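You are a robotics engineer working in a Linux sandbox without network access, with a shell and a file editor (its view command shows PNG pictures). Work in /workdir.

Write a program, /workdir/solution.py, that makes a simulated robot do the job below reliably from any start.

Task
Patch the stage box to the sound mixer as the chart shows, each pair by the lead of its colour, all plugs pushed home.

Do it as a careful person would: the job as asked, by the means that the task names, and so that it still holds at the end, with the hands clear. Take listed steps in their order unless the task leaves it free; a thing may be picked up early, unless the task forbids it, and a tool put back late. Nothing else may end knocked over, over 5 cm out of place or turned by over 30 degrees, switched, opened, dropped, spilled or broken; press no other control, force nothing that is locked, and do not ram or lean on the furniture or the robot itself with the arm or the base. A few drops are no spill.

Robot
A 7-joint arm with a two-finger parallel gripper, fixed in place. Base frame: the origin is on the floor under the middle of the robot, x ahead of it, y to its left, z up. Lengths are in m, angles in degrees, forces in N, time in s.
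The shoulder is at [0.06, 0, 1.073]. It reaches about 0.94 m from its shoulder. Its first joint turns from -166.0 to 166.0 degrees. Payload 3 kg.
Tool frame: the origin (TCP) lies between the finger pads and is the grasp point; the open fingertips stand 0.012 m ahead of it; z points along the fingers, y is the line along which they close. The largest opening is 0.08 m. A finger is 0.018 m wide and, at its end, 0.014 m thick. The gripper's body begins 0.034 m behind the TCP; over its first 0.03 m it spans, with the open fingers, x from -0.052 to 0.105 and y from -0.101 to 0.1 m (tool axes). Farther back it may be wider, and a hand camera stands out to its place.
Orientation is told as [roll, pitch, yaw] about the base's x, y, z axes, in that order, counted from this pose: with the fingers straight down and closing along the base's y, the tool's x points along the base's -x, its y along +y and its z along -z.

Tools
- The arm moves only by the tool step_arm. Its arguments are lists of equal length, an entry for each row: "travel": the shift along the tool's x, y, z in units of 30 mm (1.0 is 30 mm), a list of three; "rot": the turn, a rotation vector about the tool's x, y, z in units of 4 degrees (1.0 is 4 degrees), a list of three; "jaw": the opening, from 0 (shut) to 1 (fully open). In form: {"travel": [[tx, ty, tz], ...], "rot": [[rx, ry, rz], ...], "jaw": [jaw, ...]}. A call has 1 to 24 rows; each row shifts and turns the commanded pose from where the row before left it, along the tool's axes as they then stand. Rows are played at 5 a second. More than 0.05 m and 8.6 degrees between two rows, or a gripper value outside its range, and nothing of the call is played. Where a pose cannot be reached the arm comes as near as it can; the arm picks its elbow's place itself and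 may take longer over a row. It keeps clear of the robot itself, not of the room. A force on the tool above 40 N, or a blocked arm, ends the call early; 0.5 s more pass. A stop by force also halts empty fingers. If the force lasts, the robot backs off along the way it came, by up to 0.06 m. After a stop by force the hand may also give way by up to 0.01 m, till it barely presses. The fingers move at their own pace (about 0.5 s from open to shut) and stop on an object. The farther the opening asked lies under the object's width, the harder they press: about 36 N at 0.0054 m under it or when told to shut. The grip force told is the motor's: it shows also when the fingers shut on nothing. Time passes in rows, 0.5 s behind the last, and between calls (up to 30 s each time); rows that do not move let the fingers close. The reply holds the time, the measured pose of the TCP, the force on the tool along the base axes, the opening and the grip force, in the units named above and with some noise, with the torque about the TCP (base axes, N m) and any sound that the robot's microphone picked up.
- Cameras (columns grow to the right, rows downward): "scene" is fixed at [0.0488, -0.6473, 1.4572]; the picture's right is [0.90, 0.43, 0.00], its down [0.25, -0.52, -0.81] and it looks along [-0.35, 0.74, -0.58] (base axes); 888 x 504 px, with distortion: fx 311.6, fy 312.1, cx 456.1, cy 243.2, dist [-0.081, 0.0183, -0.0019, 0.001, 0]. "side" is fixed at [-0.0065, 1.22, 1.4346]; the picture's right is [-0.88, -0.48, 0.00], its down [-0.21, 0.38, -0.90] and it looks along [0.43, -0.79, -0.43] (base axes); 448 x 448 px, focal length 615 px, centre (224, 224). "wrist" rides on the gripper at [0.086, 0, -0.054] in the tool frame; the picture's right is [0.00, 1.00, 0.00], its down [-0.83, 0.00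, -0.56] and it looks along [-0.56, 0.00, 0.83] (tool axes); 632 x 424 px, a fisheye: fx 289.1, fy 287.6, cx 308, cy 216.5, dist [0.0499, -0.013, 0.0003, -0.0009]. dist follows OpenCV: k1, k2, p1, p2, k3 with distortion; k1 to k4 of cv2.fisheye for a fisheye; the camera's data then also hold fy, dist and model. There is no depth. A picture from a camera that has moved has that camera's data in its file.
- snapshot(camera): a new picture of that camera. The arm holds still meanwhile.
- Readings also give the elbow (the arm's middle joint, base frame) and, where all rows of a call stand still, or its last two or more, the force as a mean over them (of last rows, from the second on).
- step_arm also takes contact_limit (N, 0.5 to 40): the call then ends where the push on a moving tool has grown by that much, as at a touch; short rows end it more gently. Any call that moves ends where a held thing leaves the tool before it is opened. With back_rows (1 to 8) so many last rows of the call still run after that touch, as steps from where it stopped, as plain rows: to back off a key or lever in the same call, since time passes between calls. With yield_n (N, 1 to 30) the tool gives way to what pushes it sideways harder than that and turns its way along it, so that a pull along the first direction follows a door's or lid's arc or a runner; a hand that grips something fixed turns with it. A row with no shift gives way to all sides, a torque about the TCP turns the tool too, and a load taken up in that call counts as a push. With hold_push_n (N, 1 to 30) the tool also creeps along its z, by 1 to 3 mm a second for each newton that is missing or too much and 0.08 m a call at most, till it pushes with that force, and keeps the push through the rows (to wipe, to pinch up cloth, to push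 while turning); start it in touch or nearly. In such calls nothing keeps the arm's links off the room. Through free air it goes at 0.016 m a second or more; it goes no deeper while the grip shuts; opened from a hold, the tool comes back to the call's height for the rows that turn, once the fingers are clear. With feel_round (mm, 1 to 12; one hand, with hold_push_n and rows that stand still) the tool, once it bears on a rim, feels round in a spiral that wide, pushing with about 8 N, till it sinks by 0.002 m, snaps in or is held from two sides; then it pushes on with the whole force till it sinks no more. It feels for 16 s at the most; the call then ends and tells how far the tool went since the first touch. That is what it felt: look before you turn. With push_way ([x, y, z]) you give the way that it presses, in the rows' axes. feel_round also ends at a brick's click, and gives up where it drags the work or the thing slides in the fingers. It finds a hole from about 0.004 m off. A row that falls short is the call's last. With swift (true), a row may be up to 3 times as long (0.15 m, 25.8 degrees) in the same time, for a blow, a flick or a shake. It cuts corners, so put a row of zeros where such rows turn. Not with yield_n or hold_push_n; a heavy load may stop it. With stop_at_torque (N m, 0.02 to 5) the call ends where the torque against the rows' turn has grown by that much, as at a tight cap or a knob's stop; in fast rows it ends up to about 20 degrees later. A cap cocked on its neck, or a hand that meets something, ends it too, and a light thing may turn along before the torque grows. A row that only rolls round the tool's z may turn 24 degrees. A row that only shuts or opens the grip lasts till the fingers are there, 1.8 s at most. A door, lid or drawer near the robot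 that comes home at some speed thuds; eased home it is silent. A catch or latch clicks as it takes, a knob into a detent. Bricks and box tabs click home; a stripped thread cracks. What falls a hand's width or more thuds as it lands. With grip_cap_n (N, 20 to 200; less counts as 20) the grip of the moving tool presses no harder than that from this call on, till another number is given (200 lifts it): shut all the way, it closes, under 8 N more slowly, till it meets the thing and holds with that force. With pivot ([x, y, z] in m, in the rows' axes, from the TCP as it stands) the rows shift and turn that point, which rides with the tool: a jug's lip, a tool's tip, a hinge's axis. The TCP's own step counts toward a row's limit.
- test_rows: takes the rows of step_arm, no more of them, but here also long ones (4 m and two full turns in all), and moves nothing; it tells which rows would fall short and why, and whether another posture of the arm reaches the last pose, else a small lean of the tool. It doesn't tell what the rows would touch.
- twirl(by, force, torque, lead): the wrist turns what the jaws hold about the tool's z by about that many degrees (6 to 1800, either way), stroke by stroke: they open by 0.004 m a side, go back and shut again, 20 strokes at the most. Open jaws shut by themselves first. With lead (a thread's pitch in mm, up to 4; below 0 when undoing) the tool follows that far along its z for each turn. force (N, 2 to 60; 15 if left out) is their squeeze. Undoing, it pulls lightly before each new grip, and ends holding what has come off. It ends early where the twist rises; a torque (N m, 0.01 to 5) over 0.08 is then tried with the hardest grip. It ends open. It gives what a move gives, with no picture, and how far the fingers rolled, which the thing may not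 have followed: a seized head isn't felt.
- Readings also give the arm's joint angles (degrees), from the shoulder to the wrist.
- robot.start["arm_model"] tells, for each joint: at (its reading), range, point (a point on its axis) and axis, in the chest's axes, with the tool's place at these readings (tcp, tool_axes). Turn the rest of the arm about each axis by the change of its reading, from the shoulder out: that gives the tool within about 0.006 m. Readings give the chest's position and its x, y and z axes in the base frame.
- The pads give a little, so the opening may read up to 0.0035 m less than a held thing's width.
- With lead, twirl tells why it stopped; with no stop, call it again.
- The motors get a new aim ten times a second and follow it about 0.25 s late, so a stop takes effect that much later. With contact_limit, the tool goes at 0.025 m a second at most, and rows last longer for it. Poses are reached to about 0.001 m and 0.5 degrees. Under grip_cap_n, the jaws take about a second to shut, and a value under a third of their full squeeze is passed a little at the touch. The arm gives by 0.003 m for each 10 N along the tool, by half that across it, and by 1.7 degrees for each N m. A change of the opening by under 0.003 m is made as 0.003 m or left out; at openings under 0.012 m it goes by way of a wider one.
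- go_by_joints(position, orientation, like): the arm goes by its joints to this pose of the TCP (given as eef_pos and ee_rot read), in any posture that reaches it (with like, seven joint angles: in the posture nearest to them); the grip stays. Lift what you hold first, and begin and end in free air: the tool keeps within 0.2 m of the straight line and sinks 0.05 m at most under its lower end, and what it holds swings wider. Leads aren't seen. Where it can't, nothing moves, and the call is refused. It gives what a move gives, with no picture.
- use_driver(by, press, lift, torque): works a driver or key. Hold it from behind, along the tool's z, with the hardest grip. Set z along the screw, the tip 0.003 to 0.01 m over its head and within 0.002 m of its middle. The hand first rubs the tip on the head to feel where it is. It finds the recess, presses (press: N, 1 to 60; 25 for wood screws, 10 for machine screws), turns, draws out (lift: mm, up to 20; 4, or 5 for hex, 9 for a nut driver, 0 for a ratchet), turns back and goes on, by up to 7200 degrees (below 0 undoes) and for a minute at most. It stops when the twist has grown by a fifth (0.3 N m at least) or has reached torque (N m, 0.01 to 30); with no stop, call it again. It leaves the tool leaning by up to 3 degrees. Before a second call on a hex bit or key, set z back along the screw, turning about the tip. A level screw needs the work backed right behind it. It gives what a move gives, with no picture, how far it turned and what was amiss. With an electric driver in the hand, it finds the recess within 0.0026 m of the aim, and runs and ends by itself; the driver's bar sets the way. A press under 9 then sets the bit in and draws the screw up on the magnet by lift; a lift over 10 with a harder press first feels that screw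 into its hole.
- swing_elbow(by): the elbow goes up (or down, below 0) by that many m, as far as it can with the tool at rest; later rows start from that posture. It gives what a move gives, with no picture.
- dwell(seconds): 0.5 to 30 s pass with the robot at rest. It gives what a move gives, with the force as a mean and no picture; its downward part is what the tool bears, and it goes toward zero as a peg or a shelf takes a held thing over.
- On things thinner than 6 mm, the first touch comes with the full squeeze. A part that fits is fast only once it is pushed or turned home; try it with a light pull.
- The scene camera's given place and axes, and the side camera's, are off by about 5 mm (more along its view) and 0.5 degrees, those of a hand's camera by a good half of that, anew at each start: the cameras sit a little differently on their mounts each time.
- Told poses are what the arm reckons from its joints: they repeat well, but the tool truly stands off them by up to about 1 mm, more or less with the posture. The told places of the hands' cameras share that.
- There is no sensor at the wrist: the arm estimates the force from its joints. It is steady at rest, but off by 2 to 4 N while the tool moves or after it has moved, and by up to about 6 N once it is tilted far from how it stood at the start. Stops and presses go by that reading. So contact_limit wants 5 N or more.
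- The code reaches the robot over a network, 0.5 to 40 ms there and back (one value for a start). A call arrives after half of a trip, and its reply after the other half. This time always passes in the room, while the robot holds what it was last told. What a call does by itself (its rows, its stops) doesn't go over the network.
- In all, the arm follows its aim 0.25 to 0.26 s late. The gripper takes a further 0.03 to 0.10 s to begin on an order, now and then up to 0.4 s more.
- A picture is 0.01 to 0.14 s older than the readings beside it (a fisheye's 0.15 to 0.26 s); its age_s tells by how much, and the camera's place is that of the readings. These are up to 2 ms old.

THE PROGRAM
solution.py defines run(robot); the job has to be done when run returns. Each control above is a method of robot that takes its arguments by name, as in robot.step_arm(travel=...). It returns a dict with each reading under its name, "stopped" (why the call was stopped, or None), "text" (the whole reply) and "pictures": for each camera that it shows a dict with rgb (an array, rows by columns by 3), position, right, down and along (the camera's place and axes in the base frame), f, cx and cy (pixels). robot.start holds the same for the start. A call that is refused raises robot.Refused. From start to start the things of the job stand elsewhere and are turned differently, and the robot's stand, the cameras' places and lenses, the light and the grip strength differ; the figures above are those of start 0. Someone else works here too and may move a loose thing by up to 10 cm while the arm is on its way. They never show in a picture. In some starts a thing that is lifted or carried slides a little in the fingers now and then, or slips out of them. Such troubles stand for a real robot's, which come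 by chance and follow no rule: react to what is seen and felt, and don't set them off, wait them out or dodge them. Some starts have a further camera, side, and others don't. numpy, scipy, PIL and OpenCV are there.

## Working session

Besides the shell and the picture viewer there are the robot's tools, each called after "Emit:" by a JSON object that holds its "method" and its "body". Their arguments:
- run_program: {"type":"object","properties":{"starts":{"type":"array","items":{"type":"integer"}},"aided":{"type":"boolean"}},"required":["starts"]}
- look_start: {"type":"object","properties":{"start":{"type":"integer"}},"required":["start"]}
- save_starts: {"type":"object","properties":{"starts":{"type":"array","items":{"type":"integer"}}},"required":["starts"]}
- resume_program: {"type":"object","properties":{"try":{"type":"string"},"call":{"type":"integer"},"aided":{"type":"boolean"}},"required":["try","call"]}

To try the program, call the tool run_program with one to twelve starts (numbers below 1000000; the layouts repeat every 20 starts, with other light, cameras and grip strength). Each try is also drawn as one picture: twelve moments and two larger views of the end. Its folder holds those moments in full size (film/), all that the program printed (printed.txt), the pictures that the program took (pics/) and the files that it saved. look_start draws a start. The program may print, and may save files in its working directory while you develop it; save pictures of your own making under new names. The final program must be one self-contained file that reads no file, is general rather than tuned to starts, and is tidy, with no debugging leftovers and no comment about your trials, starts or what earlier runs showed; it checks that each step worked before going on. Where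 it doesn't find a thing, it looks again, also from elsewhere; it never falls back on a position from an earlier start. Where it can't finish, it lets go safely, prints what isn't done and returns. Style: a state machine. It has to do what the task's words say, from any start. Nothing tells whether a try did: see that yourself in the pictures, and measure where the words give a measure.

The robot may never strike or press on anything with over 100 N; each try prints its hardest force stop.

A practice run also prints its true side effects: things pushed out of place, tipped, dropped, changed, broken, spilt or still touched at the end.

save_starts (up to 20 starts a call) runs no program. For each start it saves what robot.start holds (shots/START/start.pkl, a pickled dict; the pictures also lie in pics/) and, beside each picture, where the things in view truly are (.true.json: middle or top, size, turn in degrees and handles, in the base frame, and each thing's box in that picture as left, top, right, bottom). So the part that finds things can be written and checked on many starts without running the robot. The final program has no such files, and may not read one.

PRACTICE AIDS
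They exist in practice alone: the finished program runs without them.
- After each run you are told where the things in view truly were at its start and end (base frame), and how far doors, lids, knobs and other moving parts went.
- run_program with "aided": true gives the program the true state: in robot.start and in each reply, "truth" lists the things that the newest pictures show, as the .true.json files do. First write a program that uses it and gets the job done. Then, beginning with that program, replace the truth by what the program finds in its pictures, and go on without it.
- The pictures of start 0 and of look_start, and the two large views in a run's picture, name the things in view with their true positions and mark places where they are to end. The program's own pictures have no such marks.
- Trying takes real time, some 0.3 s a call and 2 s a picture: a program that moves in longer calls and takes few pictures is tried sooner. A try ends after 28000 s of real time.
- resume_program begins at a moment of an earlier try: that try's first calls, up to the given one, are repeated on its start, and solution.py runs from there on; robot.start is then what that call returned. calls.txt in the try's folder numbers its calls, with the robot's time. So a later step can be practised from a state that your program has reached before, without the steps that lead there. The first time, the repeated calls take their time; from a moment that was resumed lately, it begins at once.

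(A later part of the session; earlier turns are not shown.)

```bash
cd /workdir && cat src/c_chart.py src/d_plugs.py src/e_arm.py
```

```text
# --------------------------------------------------------------------------
# The chart
# --------------------------------------------------------------------------

def word_shape(ink):
    """A word's ink, centred and stretched to a standard size, ready for correlating."""
    weight = np.clip(ink - 0.3 * np.percentile(ink, 98), 0, None) + 1e-9
    cells = np.stack(np.meshgrid(np.arange(ink.shape[1]), np.arange(ink.shape[0])), -1)
    centre = np.average(cells.reshape(-1, 2), 0, weight.ravel())
    spread = np.sqrt(np.average((cells - centre).reshape(-1, 2) ** 2, 0, weight.ravel()))
    places = grid(np.linspace(-2.2, 2.2, 24), np.linspace(-2.2, 2.2, 80)).reshape(24, 80, 2)[..., ::-1]
    shape = blur(sample(np.pad(ink, 1), centre + 1 + places * spread), 1.0)
    return unit((shape - shape.mean()).ravel())


def word_shapes(ink):
    """The word's shape with each of several slants, to bear a slightly wrong plane."""
    height, width = ink.shape
    shears = [np.float32([[1, slant, -slant * height / 2], [0, 1, 0]]) for slant in (-0.15, 0, 0.15)]
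    return np.array([word_shape(cv2.warpAffine(ink, shear, (width, height))) for shear in shears])


def read_labels(views, box):
    """The shape of the label over each socket, from the views that show it best."""
    labels = []
    for index in range(SOCKETS):
        centre = box.socket(index) + LABEL_RISE * UP
        sheet = Sheet(centre, box.right, -UP, 0.97 * SOCKET_PITCH, 0.017, 0.0004)
        shapes = []
        for view in sorted(views, key=lambda view: -unit(centre - view.position) @ box.inward
                           / np.linalg.norm(centre - view.position)):
            image, covered = sheet.draw(view, grey(view.rgb))
            if len(shapes) < 3 and covered.all() and not sheet.draw(view, view.hand)[0].any():
                shapes.append(word_shape(np.clip(image - np.percentile(image, 30), 0, None)))
        labels.append(unit(np.sum(shapes, 0)) if shapes else np.zeros(24 * 80))
    return np.array(labels)


def find_chart_rows(view, boxes):
    """The pixels of both ends of each coloured lead drawn on the chart, from the top down."""
    front = between(boxes)
    centre = front.middle + front.inward * (BOX_DEPTH + 0.08) + 0.1 * UP
    sheet = Sheet(centre, front.right, -UP, 0.7, 0.4, 0.001)
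    sights = sheet.points - view.position
    clear = np.ones(sights.shape[:2], bool)
    for box in boxes:
        top = view.position + sights * ((box.middle[2] - SOCKET_HEIGHT + BOX_HEIGHT - view.position[2])
                                        / np.minimum(sights[..., 2:], -1e-6))
        clear &= (box.local(top)[..., 1] < -BOX_DEPTH - 0.004) | (np.abs(box.local(top)[..., 0]) > BOX_LENGTH)
    rows = []
    for colour, share in colour_shares(blur(view.rgb, 0.6), white_of(view.rgb), 0.12).items():
        image, covered = sheet.draw(view, share)
        mask = cv2.morphologyEx(((image > 0.5) & covered & clear).astype(np.uint8), cv2.MORPH_OPEN, np.ones((3, 3)))
        mask = cv2.morphologyEx(mask, cv2.MORPH_CLOSE, np.ones((1, 41)))
        outlines = cv2.findContours(mask, cv2.RETR_EXTERNAL, cv2.CHAIN_APPROX_NONE)[0]
        if not outlines:
            return None
        filled = cv2.drawContours(np.zeros_like(mask), [max(outlines, key=cv2.contourArea)], 0, 1, -1)
        cells = np.argwhere(filled)[:, ::-1].astype(float)
        along = np.linalg.svd(cells - cells.mean(0), full_matrices=False)[2][0]
        along *= np.sign(along[0])
        reach = (cells - cells.mean(0)) @ along
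        ends = cells.mean(0) + np.outer([reach.min(), reach.max()], along)
        rows.append((colour, ends))
    rows.sort(key=lambda row: row[1][:, 1].mean())
    return sheet, rows


def read_chart(view, boxes, labels):
    """For each colour its socket on either box, or None where the chart can't be read for sure."""
    found = find_chart_rows(view, boxes)
    if found is None:
        return None
    sheet, rows = found
    ends = np.concatenate([row[1] for row in rows])
    readings = []
    for white_row in range(len(COLOURS)):
        lines = [line for line in range(len(COLOURS)) if line != white_row]
        ideal = np.array([(side, line) for line in lines for side in (-1.0, 1.0)])
        mapping = cv2.findHomography(ideal, ends)[0]
        if mapping is None or np.abs(cv2.perspectiveTransform(ideal[None], mapping)[0] - ends)[:, 1].max() > 3:
            continue
        colours = [row[0] for row in rows]
        colours.insert(white_row, "white")
        sockets, doubt = [], 0.0
        for columns, names in zip((np.linspace(-2.15, -1.08, 130), np.linspace(1.1, 1.7, 72)), labels):
            likeness = []
            for line in range(len(COLOURS)):
                places = np.stack(np.meshgrid(columns, line + np.linspace(-0.42, 0.42, 40)), -1)
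                cells = cv2.perspectiveTransform(places, mapping)
                image = sample(grey(view.rgb), view.project(sheet.point(cells[..., 0], cells[..., 1])))
                ink = cv2.morphologyEx(image, cv2.MORPH_BLACKHAT, np.ones((25, 13)))
                likeness.append((word_shapes(ink) @ names.T).max(0))
            likeness = np.array(likeness)
            order = linear_sum_assignment(-likeness)[1]
            matched = likeness[:, order]
            own = np.diag(matched)
            margin = (own[:, None] + own - matched - matched.T + np.eye(len(own))).min()
            doubt = max(doubt, 0.6 - own.min(), 0.15 - margin)
            sockets.append(order)
        if doubt <= 0:
            readings.append({colour: (int(a), int(b)) for colour, a, b in zip(colours, *sockets)})
    return readings[0] if len(readings) == 1 else None


# --------------------------------------------------------------------------
# The plugs
# --------------------------------------------------------------------------

@dataclass(eq=False)
class Plug:
    """A plug, placed by the middle of its barrel and the way its pin points."""
    colour: str
    centre: np.ndarray
    axis: np.ndarray
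    score: float = 0.0

    @property
    def yaw(self):
        return yaw_of(self.axis)

    @property
    def slope(self):
        return float(np.degrees(np.arcsin(self.axis[2])))

    def point(self, along):
        return self.centre + np.multiply.outer(along, self.axis)

    def spine(self):
        """Points along the plug and its radius at each."""
        along = np.linspace(BOOT_END, PIN_END, 15)
        return self.point(along), np.where(np.abs(along) <= BARREL_HALF, BARREL_RADIUS, PIN_RADIUS)

    def solid(self, start, end, radius):
        """Points round both ends of a stretch of the plug."""
        side = unit(np.cross(self.axis, UP))
        angles = np.linspace(0, 2 * np.pi, 12, endpoint=False)
        rim = radius * (np.outer(np.cos(angles), side) + np.outer(np.sin(angles), np.cross(side, self.axis)))
        return np.concatenate([self.point(start) + rim, self.point(end) + rim])


class TableMap:
    """A view redrawn as seen from above, with what each cell seems to show."""

    def __init__(self, view, sheet, hidden):
        self.sheet, self.view = sheet, view
        rgb, covered = sheet.draw(view)
        self.seen = covered & (sheet.draw(view, hidden)[0] < 0.5)
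        self.shares = {colour: sheet.draw(view, share)[0] * self.seen for colour, share in view.shares.items()}
        self.coloured = np.max(list(self.shares.values()), 0)
        light = rgb.max(-1)
        coarse = cv2.resize(np.clip(light, 0, 255).astype(np.uint8), None, fx=0.5, fy=0.5, interpolation=cv2.INTER_AREA)
        table = cv2.resize(cv2.medianBlur(coarse, 21), light.shape[::-1]).astype(np.float32)
        self.ratio = (light + 4) / (table + 4)
        plain = (1 - self.coloured) * self.seen
        self.shares["white"] = plain * np.clip((self.ratio - 0.82) / 0.36, 0, 1)
        self.black = self.seen * np.clip((0.8 - self.ratio) / 0.35, 0, 1)
        self.metal = cv2.dilate(plain * np.clip((np.abs(self.ratio - 1) - 0.06) / 0.25, 0, 1), disc(1))
        self.clutter = np.maximum(self.coloured, np.clip((np.abs(self.ratio - 1) - 0.08) / 0.08, 0, 1) * self.seen)

    def likeness(self, colour, centres, yaws):
        """How much plugs with these places and yaws (arrays of equal shape) look like being there."""
        forward = np.stack([np.cos(np.radians(yaws)), np.sin(np.radians(yaws)), 0 * yaws], -1)
        ahead = np.stack([forward @ self.sheet.right, forward @ self.sheet.down], -1) * 0.001 / self.sheet.cell
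        aside = ahead[..., ::-1] * [-1, 1]
        cells = self.sheet.cells(centres)

        def values(image, along, across):
            spots = grid(along, across)
            return sample(image, cells[..., None, :] + spots[:, :1] * ahead[..., None, :]
                          + spots[:, 1:] * aside[..., None, :])

        share = self.shares[colour]
        barrel = np.linspace(-12, 12, 7)
        boot = values(self.black, [-19, -21, -23], [-1, 1]).mean(-1)
        pin = values(self.metal, np.linspace(20, 43, 7), [0]).mean(-1)
        cord = values(share, [-29, -32, -35], [-1.5, 0, 1.5]).max(-1)
        if colour != "white":
            body = values(share, barrel * 1.08, [-4.5, 0, 4.5]).mean(-1)
            around = values(share, [-10, 0, 10], [-10.5, 10.5]).mean(-1) + values(share, [-20, 20], [-6, 6]).mean(-1)
            stray = values(share, [22, 26], [0]).mean(-1)
            return (body - 0.25 * around) * (0.35 + 0.3 * boot + 0.15 * pin + 0.2 * cord - 0.2 * stray)
        left, inner_left, middle, inner_right, right = (values(self.ratio, barrel, [t]) for t in (-10, -5, 0, 5, 10))
        flanks = np.minimum(*(np.clip(0.3 + (inner - outer) / 0.1, 0, 1).mean(-1)
                              for inner, outer in ((inner_left, left), (inner_right, right))))
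        ridge = (middle - np.maximum(inner_left, inner_right)).mean(-1) / np.maximum(middle.mean(-1) - 0.9, 0.2)
        blemish = values(np.maximum(self.black, self.coloured), barrel * 1.08, [-3, 0, 3]).mean(-1)
        spread = np.minimum(*(values(self.black, [-21], [t])[..., 0] for t in (-9, 9)))
        endless = values(share, [22, 28, 34, 40, 52, 58], [0]).mean(-1)
        return (np.sqrt(flanks * boot) * (0.4 + 0.4 * pin + 0.2 * cord) - blemish - 0.5 * spread
                - np.clip(ridge - 0.2, 0, 1) - 0.8 * np.clip(endless - 0.6, 0, 1))

    def find_plugs(self, colour):
        """The plugs of a colour that lie on the table, the surest first."""
        if colour == "white":
            boots = peaks(blur(self.black, 2.0) - blur(self.black, 7.0), 0.15, 5)[:60]
            spots = np.array([self.sheet.point(column, row) for column, row, _ in boots]).reshape(-1, 1, 3)
            yaws = np.tile(np.arange(0.0, 360, 5), (len(spots), 1))
            centres = spots - BOOT_MIDDLE * np.array([heading(yaw) for yaw in np.arange(0.0, 360, 5)])
        else:
            barrels = peaks(blur(self.shares[colour], 5.0), 0.45, 8)[:20]
            spots = np.array([self.sheet.point(column, row) for column, row, _ in barrels]).reshape(-1, 1, 3)
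            yaws = np.tile(np.arange(0.0, 360, 10), (len(spots), 1))
            centres = np.repeat(spots, yaws.shape[1], 1)
        if len(spots) == 0:
            return []
        scores = self.likeness(colour, centres, yaws)
        plugs = []
        for k in np.argsort(-scores.max(1))[:6]:
            half_turns = np.abs(wrap(yaws[k] - yaws[k, scores[k].argmax()])) > 90
            for best in (scores[k].argmax(), (scores[k] - 9 * ~half_turns).argmax()):
                plugs.append(self.settle(colour, centres[k, best], yaws[k, best]))
        return distinct(plugs)

    def settle(self, colour, centre, yaw):
        """The best fitting plug near a guess."""
        steps = grid(*[(-2, -1, 0, 1, 2)] * 3)
        for size in (2.0, 1.0, 0.5):
            centres = centre + 0.001 * size * steps * [1, 1, 0]
            yaws = yaw + 2 * size * steps[:, 2]
            scores = self.likeness(colour, centres, yaws) - 1e-4 * np.abs(steps).sum(1)
            centre, yaw = centres[scores.argmax()], yaws[scores.argmax()]
        return Plug(colour, centre, heading(yaw), float(scores.max()))


def distinct(plugs, spacing=0.012):
    """The plugs in order of their scores, without those that repeat a better one."""
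    kept = []
    for plug in sorted(plugs, key=lambda plug: -plug.score):
        if all(flat_distance(plug.centre, other.centre) > spacing
               and flat_distance(plug.point(BOOT_MIDDLE), other.point(BOOT_MIDDLE)) > 0.008 for other in kept):
            kept.append(plug)
    return kept


def outline_of(plug, eye, pin=True):
    """Points on the plug's outline as seen from `eye`, the outline's direction and a weight for each."""
    sight = eye - plug.centre
    towards = sight - (sight @ plug.axis) * plug.axis
    distance, towards = np.linalg.norm(towards), unit(towards)
    side = np.cross(plug.axis, towards)
    from_behind = -(sight @ plug.axis) > 0.3 * distance

    def flanks(alongs, radius, weight):
        angle = np.degrees(np.arccos(min(radius / distance, 0.9)))
        return [(along, radius, sign * angle, 0, weight) for along in alongs for sign in (-1, 1)]

    def arc(along, radius, angles, weight):
        return [(along, radius, sign * angle, 1, weight) for angle in angles for sign in (-1, 1)]

    parts = flanks(np.linspace(-0.0135, 0.0135, 9), P['r'], 1.0)
    parts += arc(P['front'], P['r'], (10, 30, 45, 60) if from_behind else (40, 50, 60, 70), 1.0)
    parts += arc(P['rear'], P['rr'], (110, 120, 130, 140) if from_behind else (40, 50, 60, 70), 1.0)
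    if pin:
        parts += flanks(np.linspace(0.032, 0.042, 4), P['pr'], 0.3) + arc(P['tip'], P['tr'], (10, 35), 0.7)
    along, radius, angle, round_about, weights = np.array(parts).T[:, :, None]
    cos, sin = np.cos(np.radians(angle)), np.sin(np.radians(angle))
    points = plug.centre + along * plug.axis + radius * (cos * towards + sin * side)
    return points, np.where(round_about, cos * side - sin * towards, plug.axis), weights[:, 0]

P=dict(r=0.00675,front=0.0151,rear=-0.0148,rr=0.0067,pr=0.003,tip=0.044,tr=0.0028)

def edges_along(plug, view, offsets, pin):
    """The outline's pixels and normals, the strength of edges at offsets across it, and the points' weights."""
    points, tangents, weights = outline_of(plug, view.position, pin)
    pixels = view.project(points)
    normals = unit(view.project(points + 1e-4 * tangents) - pixels)[:, ::-1] * [-1, 1]
    profile = sample(view.tones, pixels[:, None] + offsets[:, None] * normals[:, None])
    light = sample(view.light, pixels)[:, None]
    strength = np.linalg.norm(np.gradient(profile, offsets, axis=1), axis=-1) / light
    return pixels, normals, strength, weights * (view.shows(pixels) & (sample(view.fingers, pixels) < 0.5))


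def fit_plug(guess, view, slack, pin=True):
    """Move a plug till its outline lies on the edges in a view.

    `slack` is how far the guess may be off: along the plug, sideways, up, in yaw and in slope.
    The result's score is the share of the outline that has an edge under it.
    """
    side = unit(np.cross(UP, guess.axis))
    up = np.cross(guess.axis, side)
    offsets = np.arange(-8, 8.01, 0.25)

    def moved(x):
        shift, turn = (x * slack)[:3], np.radians((x * slack)[3:])
        return Plug(guess.colour, guess.centre + shift @ [guess.axis, side, up], unit(guess.axis + turn @ [side, up]))

    def support(x):
        _, _, strength, weights = edges_along(moved(x), view, np.linspace(-1, 1, 5), pin)
        return weights @ np.tanh(strength.max(1) / 0.12) / max(weights.sum(), 1.0)

    def refine(x):
        for reach in (3.0, 2.5, 2.0, 1.5, 1.2, 1.0, 1.0):
            pixels, normals, strength, weights = edges_along(moved(x), view, offsets, pin)
            nearness = np.exp(-0.5 * (offsets / reach) ** 2)
            pull = strength ** 3 * nearness + 1e-12
            miss = pull @ offsets / pull.sum(1)
            slopes = np.stack([((view.project(outline_of(moved(x + step), view.position, pin)[0]) - pixels)
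                                * normals).sum(1) / 0.01 for step in 0.01 * np.eye(5)], 1)
            trust = weights * np.tanh((strength * nearness).max(1) / 0.12) / (0.3 + (miss / reach) ** 2)
            x = x + np.linalg.solve(np.eye(5) + slopes.T @ (slopes * trust[:, None]), slopes.T @ (miss * trust) - x)
        return x

    fits = [refine(np.array([along, 0, 0, 0, 0.0])) for along in (0, -1, 1, -2, 2)]
    best = max(fits, key=lambda x: support(x) - 0.002 * x @ x)
    plug = moved(best)
    plug.score = float(support(best))
    return plug


# --------------------------------------------------------------------------
# The arm
# --------------------------------------------------------------------------

@dataclass
class Pose:
    """A place of the TCP, with the hand's yaw and lean as in `tool_axes`."""
    position: np.ndarray
    yaw: float
    lean: float = 0.0

    @property
    def axes(self):
        return tool_axes(self.yaw, self.lean)

    def shifted(self, offset):
        return Pose(self.position + offset, self.yaw, self.lean)

    def at_height(self, z):
        return self.shifted((z - self.position[2]) * UP)


class Arm:
    """Straight moves, the grip and the hand camera."""

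    def __init__(self, robot):
        self.robot, self.reading = robot, robot.start
        chest = np.array(robot.start["chest axes"]).T
        self.shoulder = robot.start["chest position"] + chest @ robot.start["arm_model"]["point"][1]
        self.asked_opening = FULL_OPENING
        self.mount_error = np.zeros(6)
        self.heard = ""

    @property
    def position(self):
        return measured_pose(self.reading)[0]

    @property
    def axes(self):
        return measured_pose(self.reading)[1]

    @property
    def pose(self):
        _, pitch, yaw = self.reading["ee_rot"]
        return Pose(self.position, yaw, -pitch)

    @property
    def opening(self):
        return self.reading["opening"]

    def unwound(self, position, yaw):
        """The yaw as the last joint has to reach it, counted from the arm's own direction."""
        return (yaw - yaw_of(position - self.shoulder) + 135) % 360 - 135

    def stretch(self, pose):
        """How far the wrist is from the shoulder in a pose."""
        along = pose.axes[:, 2]
        offset = pose.position - WRIST_TO_TCP * along - self.shoulder
        sideways = np.linalg.norm(offset - (offset @ along) * along)
        return float(np.hypot(sideways - WRIST_OFFSET, offset @ along))

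    def reaches(self, pose, margin=0.0):
        return (self.stretch(pose) <= LONGEST_STRETCH - margin
                and YAW_RANGE[0] <= self.unwound(pose.position, pose.yaw) <= YAW_RANGE[1])

    def within_reach(self, pose):
        """The pose, drawn toward the shoulder as far as needed."""
        while self.stretch(pose) > LONGEST_STRETCH - 0.01:
            pose = pose.shifted(0.005 * unit((self.shoulder - pose.position) * [1, 1, 0]))
        return pose

    def play(self, travel, rot, **options):
        """Play rows given in m and degrees.  Tells why they were stopped, or None."""
        jaw = min(self.asked_opening / FULL_OPENING, 1.0)
        for first in range(0, len(travel), 24):
            rows = slice(first, first + 24)
            self.reading = self.robot.step_arm(travel=(np.array(travel[rows]) / 0.03).tolist(),
                                               rot=(np.array(rot[rows]) / 4).tolist(),
                                               jaw=[jaw] * len(travel[rows]), **options)
            self.heard += str(self.reading.get("heard") or "")
            if self.reading["stopped"]:
                return self.reading["stopped"]
        return None

    def move(self, *poses, step=0.035, turn=7.0, **options):
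        """Go through the poses in straight lines.  Tells why it was stopped, or None."""
        def angles(position, roll, lean, yaw):
            return np.array([yaw_of(position - self.shoulder) + self.unwound(position, yaw), lean, roll])

        position, axes = measured_pose(self.reading)
        roll, pitch, yaw = self.reading["ee_rot"]
        start = angles(position, roll, -pitch, yaw)
        travel, rot = [], []
        for pose in poses:
            end, way = angles(pose.position, 0.0, pose.lean, pose.yaw), pose.position - position
            count = int(max(np.linalg.norm(way) / step, np.linalg.norm(end - start) / turn)) + 1
            for k in range(1, count + 1):
                following = tool_axes(*(start + (end - start) * k / count))
                travel.append(axes.T @ way / count)
                rot.append(Rotation.from_matrix(axes.T @ following).as_rotvec(degrees=True))
                axes = following
            travel.append(np.zeros(3))
            rot.append(np.zeros(3))
            position, start = pose.position, end
        return self.play(travel, rot, **options)

    def shift(self, offset, step=0.002, **options):
        """Shift the commanded pose, keeping any push that it has."""
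        count = int(np.linalg.norm(offset) / step) + 1
        return self.play([self.axes.T @ offset / count] * count, [np.zeros(3)] * count, **options)

    def wait(self, rows=1, **options):
        return self.play([np.zeros(3)] * rows, [np.zeros(3)] * rows, **options)

    def grip(self, opening, **options):
        self.asked_opening = opening
        self.wait(3, **options)

    def look(self):
        picture = self.robot.snapshot(camera="wrist")["pictures"]["wrist"]
        return View(picture, self.reading, self.mount_error)
```

```bash
cd /workdir && cat src/f_room.py src/z_debug.py; cat common_dev.py edit.py show.py
```

```text
# --------------------------------------------------------------------------
# Room for the hand
# --------------------------------------------------------------------------

@dataclass
class Grasp:
    """A way to take a plug: by the flanks of its barrel, or pinched by its ends."""
    plug: Plug
    pose: Pose
    opening: float
    room: float


@lru_cache(maxsize=None)
def hand_points(opening):
    """Points all over the underside of the hand, in the tool frame."""
    parts = [grid(*(np.linspace(low, high, int(abs(high - low) / 0.009) + 2) for low, high in part[:2]), [max(part[2])])
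             for part in hand_parts(opening)]
    return np.concatenate(parts)


class Table:
    """What is known of the things on the table, and where that leaves room for the hand."""

    def __init__(self, arm, boxes, marks):
        self.arm, self.boxes, self.marks = arm, boxes, marks
        self.front = between(boxes)
        self.height = boxes[0].middle[2] - SOCKET_HEIGHT
        self.sockets = {}      # (colour, box number): socket number
        self.seated = set()    # those of these ends that are plugged in
        self.loose = {}        # end: the plug that is to go there
        self.maps = []         # of the latest scan
        self.hull = None       # round the plugs as they lay at first: there surely is table
        self.outer_leads = []  # the colours of those that lay nearest to its edge

    def socket(self, end):
        return self.boxes[end[1]].socket(self.sockets[end])

    def seated_plug(self, end):
        inward = self.boxes[end[1]].inward
        return Plug(end[0], self.socket(end) + (HOME_DEPTH - PIN_END) * inward, inward)

    def note_first_places(self):
        self.hull = cv2.convexHull(np.float32([plug.centre[:2] for plug in self.loose.values()]))
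        out = {colour: np.mean([self.front.local(plug.centre)[1] for plug in self.loose.values() if plug.colour == colour])
               for colour, _ in self.loose}
        self.outer_leads = sorted(out, key=out.get, reverse=True)[:2]

    def track_boxes(self, view):
        """Follow a box that is in view, since a push may shift it."""
        for number, box in enumerate(self.boxes):
            if abs(box.local(view.position)[0]) < 0.16:
                found = track_box(view, box, self.marks[number])
                ends = [0, SOCKETS - 1]
                if found is not None and np.linalg.norm(found.socket(ends) - box.socket(ends), axis=-1).max() > 0.001:
                    self.boxes[number] = found

    def hidden(self, view):
        """A mask of the pixels where the hand, a box or a seated plug hides the table."""
        edges = np.linspace(-BOX_LENGTH / 2, BOX_LENGTH / 2, 11)
        solids = [box.middle + grid(stretch, [0, BOX_DEPTH], [-SOCKET_HEIGHT, BOX_HEIGHT - SOCKET_HEIGHT])
                  @ [box.right, box.inward, UP] for box in self.boxes for stretch in zip(edges, edges[1:])]
        solids += [self.seated_plug(end).solid(BOOT_END, BARREL_HALF, BARREL_RADIUS + 0.001) for end in self.seated]
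        return np.maximum(view.hand, view.cover(solids))

    def map(self, view, centre, width, depth):
        centre = np.array([centre[0], centre[1], self.height + BARREL_RADIUS])
        return TableMap(view, Sheet(centre, self.front.right, -self.front.inward, width, depth, 0.001), self.hidden(view))

    def clearance(self, pose, opening, others, seated, cord=0.0):
        """The least gap between the hand and the things that it must not touch.

        `cord` is how much of each seated plug's cord counts as one of them.
        """
        points = pose.position + hand_points(round(opening, 3)) @ pose.axes.T
        body = points[(points - pose.position) @ pose.axes[:, 2] < -0.02]
        gaps = [min(box.distance(points).min() for box in self.boxes) - 0.003,
                body[:, 2].min() - self.height - 2 * BARREL_RADIUS]
        spines = [plug.spine() for plug in others if flat_distance(plug.centre, pose.position) < 0.1]
        for end in seated:
            along = np.arange(BARREL_HALF, BOOT_END - cord, -0.005)
            spines.append((self.seated_plug(end).point(along), np.where(along > -BARREL_HALF, 0.009, 0.006)))
        for centres, radii in spines:
            offsets = points[:, None] - centres
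            offsets[..., 2] = np.maximum(offsets[..., 2], 0)
            gaps.append((np.linalg.norm(offsets, axis=-1) - radii).min())
        return float(min(gaps))

    def lean_for(self, end):
        """The least lean at which the arm can push a plug into this socket with some stretch to spare."""
        box = self.boxes[end[1]]
        for lean in range(4, 16):
            if self.arm.reaches(Pose(self.socket(end) + 0.01 * UP, box.yaw, lean), 0.008):
                break
        return lean

    def others(self, plug):
        return [other for other in self.loose.values()
                if other.colour != plug.colour or flat_distance(other.centre, plug.centre) > 0.03]

    def side_grasp(self, plug, end, seated, spare=0.0, cord=0.0, others=None):
        """The best grasp by the flanks that leaves some room and reach to spare, or None."""
        others = self.others(plug) if others is None else others
        side = unit(np.cross(UP, plug.axis))
        lean = self.lean_for(end) + plug.slope
        best = None
        for opening, aside, along in itertools.product((0.028, 0.024, 0.02), (0, -1, 1), (-0.002, -0.005, 0.001)):
            grip = plug.point(along) + aside * (opening / 2 - 0.0095) * side
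            pose = Pose(grip + (FINGERTIP - DEEP_GRIP) * UP, plug.yaw, lean)
            if not self.arm.reaches(pose, 2 * spare):
                continue
            room = self.clearance(pose, opening, others, seated, cord)
            if best is None or room > best.room + 0.0005:
                best = Grasp(plug, pose, opening, room)
            if room > 0.002 + spare or room < -0.012:
                break
        return best if best is not None and best.room > spare - 0.001 else None

    def pinch(self, plug, seated, spare=0.0, cord=0.0):
        """The best grasp by the ends of the barrel, or None."""
        best = None
        facing = 90 if heading(plug.yaw + 90) @ self.front.inward > 0 else -90
        ways = [(facing, lean) for lean in (0, 10, 18, 24)] + [(-facing, lean) for lean in (0, -10, -20, -30)]
        for aside, (turn, lean) in itertools.product((0, -0.003, 0.003), ways):
            axes = tool_axes(plug.yaw + turn, lean)
            position = plug.centre - (FINGERTIP + PINCH_RISE) * axes[:, 2] + aside * axes[:, 0]
            pose = Pose(position + BARREL_HALF * abs(plug.axis[2]) * UP, plug.yaw + turn, lean)
            if not self.arm.reaches(pose, 2 * spare):
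                continue
            room = self.clearance(pose, PINCH_OPENING, self.others(plug), seated, cord)
            if best is None or room > best.room + 0.001:
                best = Grasp(plug, pose, PINCH_OPENING, room)
            if room > 0.002:
                break
        return best if best is not None and best.room > spare - 0.003 else None

    def clutter(self, points):
        """How surely something lies at these points of the table, by the latest scan."""
        nearest = min(self.maps, key=lambda table_map: flat_distance(table_map.view.position, points.mean(0)))
        return sample(nearest.clutter, nearest.sheet.cells(points))

    def shut_in_by(self, end):
        """The ends whose plugs could no longer be taken once this end is plugged in."""
        def free(other, seated):
            plug = self.loose[other]
            return self.side_grasp(plug, other, seated, SPARE, 0.03) or self.pinch(plug, seated, SPARE, 0.03)

        near = [other for other, plug in self.loose.items()
                if other != end and flat_distance(plug.centre, self.socket(end)) < 0.2]
        return [other for other in near if not free(other, [end]) and free(other, [])]

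    def free_place(self, end, plug, held):
        """The hand's pose for laying a plug where it can be taken by its flanks, or None.

        `held` gives the hand's pose for a plug's place.
        """
        partner = (end[0], 1 - end[1])
        if partner in self.seated:
            anchor = self.seated_plug(partner).point(-0.11)
        else:
            anchor = self.loose[partner].centre if partner in self.loose else plug.point(-CORD_LENGTH)
        span = flat_distance(plug.centre, anchor)
        swing = 0.5 * np.clip(wrap(plug.yaw - yaw_of(plug.centre - anchor)), -60, 60)
        others = self.others(plug)
        places = []
        for across, out in grid(np.arange(-0.15, 0.151, 0.015), np.arange(-0.09, 0.21, 0.005)):
            centre = plug.centre + across * self.front.right - out * self.front.inward
            centre[2] = self.height + BARREL_RADIUS
            from_boxes = min(box.distance(centre) for box in self.boxes)
            from_edge = cv2.pointPolygonTest(self.hull, centre[:2].tolist(), True)
            if from_edge < 0 or from_boxes < 0.09:
                continue
            laid = Plug(plug.colour, centre, heading(yaw_of(centre - anchor) + swing))
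            under = self.clutter(laid.point(np.linspace(BOOT_END, PIN_END, 15))).mean()
            beside = self.clutter(centre + grid([-0.008, 0, 0.008], np.linspace(-0.016, 0.016, 11))
                                  @ [laid.axis, np.cross(UP, laid.axis)]).mean()
            gap = min([np.linalg.norm(laid.spine()[0][:, None] - other.spine()[0], axis=-1).min() for other in others
                       if flat_distance(other.centre, centre) < 0.12] + [0.04])
            places.append((flat_distance(centre, plug.centre) + abs(flat_distance(centre, anchor) - span)
                           + 0.15 * under + 0.1 * beside + 4 * (0.04 - gap)
                           + 2 * max(0.15 - from_boxes, 0) + 2 * max(0.025 - from_edge, 0), laid))
        for _, laid in sorted(places, key=lambda place: place[0])[:200]:
            pose = held(laid)
            turned = [Plug(laid.colour, laid.centre, heading(laid.yaw + turn)) for turn in (0, -15, 15)]
            if (self.arm.reaches(pose) and self.clearance(pose, PINCH_OPENING, others, self.seated) > 0.002
                    and all(self.side_grasp(each, end, self.seated, SPARE, 0.0, others) for each in turned)):
                return pose
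        return None




# ---------------- debug only ----------------
import copy, pickle, time, traceback
np.set_printoptions(precision=4, suppress=True, linewidth=200)
LOG = []; LINES = []
STOP_AFTER = None
def say(*a): LINES.append(" ".join(str(x) for x in a))
def mm(v): return np.round(np.asarray(v) * 1000, 1).tolist()
_look = Arm.look
def look(self):
    v = _look(self); LOG.append(dict(reading={k: x for k, x in self.reading.items() if k not in ('pictures', 'text','truth')}, mount=self.mount_error.copy(), state=CUR[0], end=CUR[1], truth=TRUTH[0]))
    say(f"  pic {len(LOG)}"); return v
Arm.look = look
CUR = [None, None]; TRUTH = [None]; NCALL = [0]
_play = Arm.play
def play(self, travel, rot, **o):
    r = _play(self, travel, rot, **o); x = self.reading
    F = np.array(x['wrist_force'])
    if QUIET[0] is not None: QUIET[0].append(x); return r
    if r or 'grip_cap_n' in o or 'feel_round' in o or x.get('heard') or np.linalg.norm(F) > 8 or 'short' in x['text']:
        say(f"  call{NCALL[0]} t{x['t']:.0f} {o} F{x['wrist_force']} op{x['opening']} rot{x['ee_rot']} heard={x.get('heard')} stop={r}", 'SHORT' if 'short' in x['text'] else '')
    return r
Arm.play = play
_fit = fit_plug
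def fit_plug(g, view, slack, pin=True):
    p = _fit(g, view, slack, pin); side = unit(np.cross(UP, g.axis)); d = p.centre - g.centre
    say(f"  fit {p.colour} d{mm([d @ g.axis, d @ side, d[2]])} yaw{wrap(p.yaw - g.yaw):.1f} slope{p.slope:.1f} z{p.centre[2]:.4f} s{p.score:.2f}")
    LOG[-1].setdefault('fits', []).append((copy.deepcopy(g.__dict__), copy.deepcopy(p.__dict__), slack)); return p
_gap = Job.gap
def gap(self, end, view):
    d = _gap(self, end, view); say(f"  gap {end} {d if d is None else round(d * 1000, 1)} heard={self.arm.heard}"); return d
Job.gap = gap
_push = Job.push_home
def push_home(self, way):
    QUIET[0] = []; inward = self.table.boxes[self.end[1]].inward; p0 = self.arm.position; d0 = self.depth() if self.held else 0
    _push(self, way); R = QUIET[0]; QUIET[0] = None
    say(f"  push from {d0 * 1000:.1f} way {way * 1000:.1f}:", ' '.join(f"{(np.array(x['eef_pos']) - p0) @ inward * 1000:.1f}/{-inward @ x['wrist_force']:.0f}{'*' if x.get('heard') else ''}" for x in R), 'grip', R[-1]['grip_force'])
Job.push_home = push_home
QUIET = [None]
_track = track_box
def track_box(view, box, marks):
    f = _track(view, box, marks); e = [0, 5]
    if f is None or np.abs(f.socket(e) - box.socket(e)).max() > 0.0007: say('  track', None if f is None else (mm(box.local(f.socket(e))[:, :2] - box.local(box.socket(e))[:, :2])))
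    return f
class Rob:
    def __init__(s, r): s.r = r; s.start = r.start; s.Refused = r.Refused
    def __getattr__(s, n):
        f = getattr(s.r, n)
        def g(**k):
            x = f(**k); NCALL[0] += 1
            if n == 'snapshot': TRUTH[0] = x.get('truth')
            return x
        return g
def run(robot):
    job = Job(Rob(robot)); t0 = time.process_time(); short = []
    def wrap_state(name):
        f = getattr(Job, name)
        def g(self):
            CUR[:] = name, self.end
            say(f"{name} {self.end if name not in ('scan', 'choose') else ''} call{NCALL[0]} t{self.arm.reading['t']:.0f}")
            n = f(self); T = self.table
            if name == 'survey_boxes' and T: say('  ', T.boxes, mm(self.arm.mount_error[:3]), np.degrees(self.arm.mount_error[3:]))
            if name == 'study_chart': say('  ', T.sockets)
            if name == 'scan':
                say('  ', ' '.join(f"{e[0][0]}{e[1]}:{p.score:.2f}({T.front.local(p.centre)[0]*1000:.0f},{T.front.local(p.centre)[1]*1000:.0f},{wrap(p.yaw-T.front.yaw):.0f})" for e, p in T.loose.items()))
            if name == 'aim' and self.held: say('  held', mm(self.held.centre), self.held.axis, 'hole', mm(self.hole - T.socket(self.end)) if hasattr(self, 'hole') else '')
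            if T and LOG: LOG[-1]['table'] = dict(boxes=[(b.middle, b.yaw) for b in T.boxes], sockets=dict(T.sockets), seated=set(T.seated), loose={e: p.__dict__.copy() for e, p in T.loose.items()})
            if name in ('pick_up', 'move_aside', 'put_back', 'press') : short.append(f"{name[:2]}{self.end[0][0]}{self.end[1]}" + ('' if n.__name__ == 'carry' or name != 'pick_up' else '!'))
            if name == STOP_AFTER: return self.wind_up
            return n
        g.__name__ = name
        setattr(Job, name, g)
    for name in STATES: 
        if hasattr(Job, name): wrap_state(name)
    try: job.run()
    except Exception: say(traceback.format_exc()); print(traceback.format_exc()[-600:])
    print(' '.join(short), f"| pics {len(LOG)} calls {NCALL[0]} cpu {time.process_time() - t0:.0f}")
    pickle.dump(LOG, open('log.pkl', 'wb')); open('trace.txt', 'w').write("\n".join(LINES))
STATES = "look_round survey_boxes study_chart scan choose pick_up move_aside carry aim insert release press inspect put_back let_go wind_up".split()
import pickle, numpy as np, cv2, json
def load(i): return pickle.load(open(f'shots/{i}/start.pkl','rb'))
def sv(name,rgb): cv2.imwrite(f'/workdir/view/{name}.png', np.ascontiguousarray(rgb[...,::-1]))
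def sheet(ims,cols):
    h=max(i.shape[0] for i in ims); w=max(i.shape[1] for i in ims)
    rows=(len(ims)+cols-1)//cols
    o=np.zeros((rows*h,cols*w,3),np.uint8)
    for k,i in enumerate(ims):
        if i.ndim==2: i=np.dstack([i]*3)
        o[k//cols*h:k//cols*h+i.shape[0],k%cols*w:k%cols*w+i.shape[1]]=i
    return o
import glob,os,re
def surveys():
    o={}
    for f in sorted(glob.glob('/workdir/runs/00[45]_start*/log.pkl')):
        o[int(re.search(r'start(\d+)',f).group(1))]=f
    return dict(sorted(o.items()))

def survey_views(k,View):
    L=pickle.load(open(surveys()[k],'rb'))
    return L,{i:View(s['pictures']['wrist'],s['last']) for i,s in enumerate(L) if 'wrist' in s['pictures'] and 'last' in s}
def run_views(run,View):
    from PIL import Image
    d=glob.glob(f'/workdir/runs/{run}*')[0]
    L=pickle.load(open(d+'/log.pkl','rb')); fs=sorted(f for f in glob.glob(d+'/pics/*_wrist.png') if not f.endswith('000_wrist.png'))
    class Lazy:
        def __len__(s): return len(L)
        def __getitem__(s,i):   # 1-based, as in trace.txt
            f=fs[i-1]; p=json.load(open(f[:-4]+'.json')); p['rgb']=np.array(Image.open(f).convert('RGB'))
            return View(p,L[i-1]['reading'],L[i-1]['mount'])
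    return [None]+L,Lazy()
def sub(path, pairs):
    s=open(path).read()
    for a,b in pairs:
        if isinstance(a,tuple):
            i=s.index(a[0]); j=s.index(a[1],i) if a[1] else len(s); s=s[:i]+b+s[j:]
        else:
            assert a in s,(path,a); s=s.replace(a,b)
    open(path,'w').write(s)
from common_dev import *
from core import *
import sys
L,V=run_views(sys.argv[1],View)
ims=[]
for i in map(int,sys.argv[2:]):
    v=V[i]; im=v.rgb.copy()
    for g,p,_ in L[i].get('fits',[]):
        for q in v.project(outline_of(Plug(**p),v.position,L[i]["state"] not in ("release","inspect"))[0]): cv2.circle(im,(int(q[0]*16),int(q[1]*16)),8,(255,0,255),-1,shift=4)
    cv2.putText(im,f"{i} {L[i]['state']} {L[i]['end']}",(4,14),0,0.5,(255,0,255)); ims.append(im)
sv('a',sheet(ims,2 if len(ims)<5 else 3))
```

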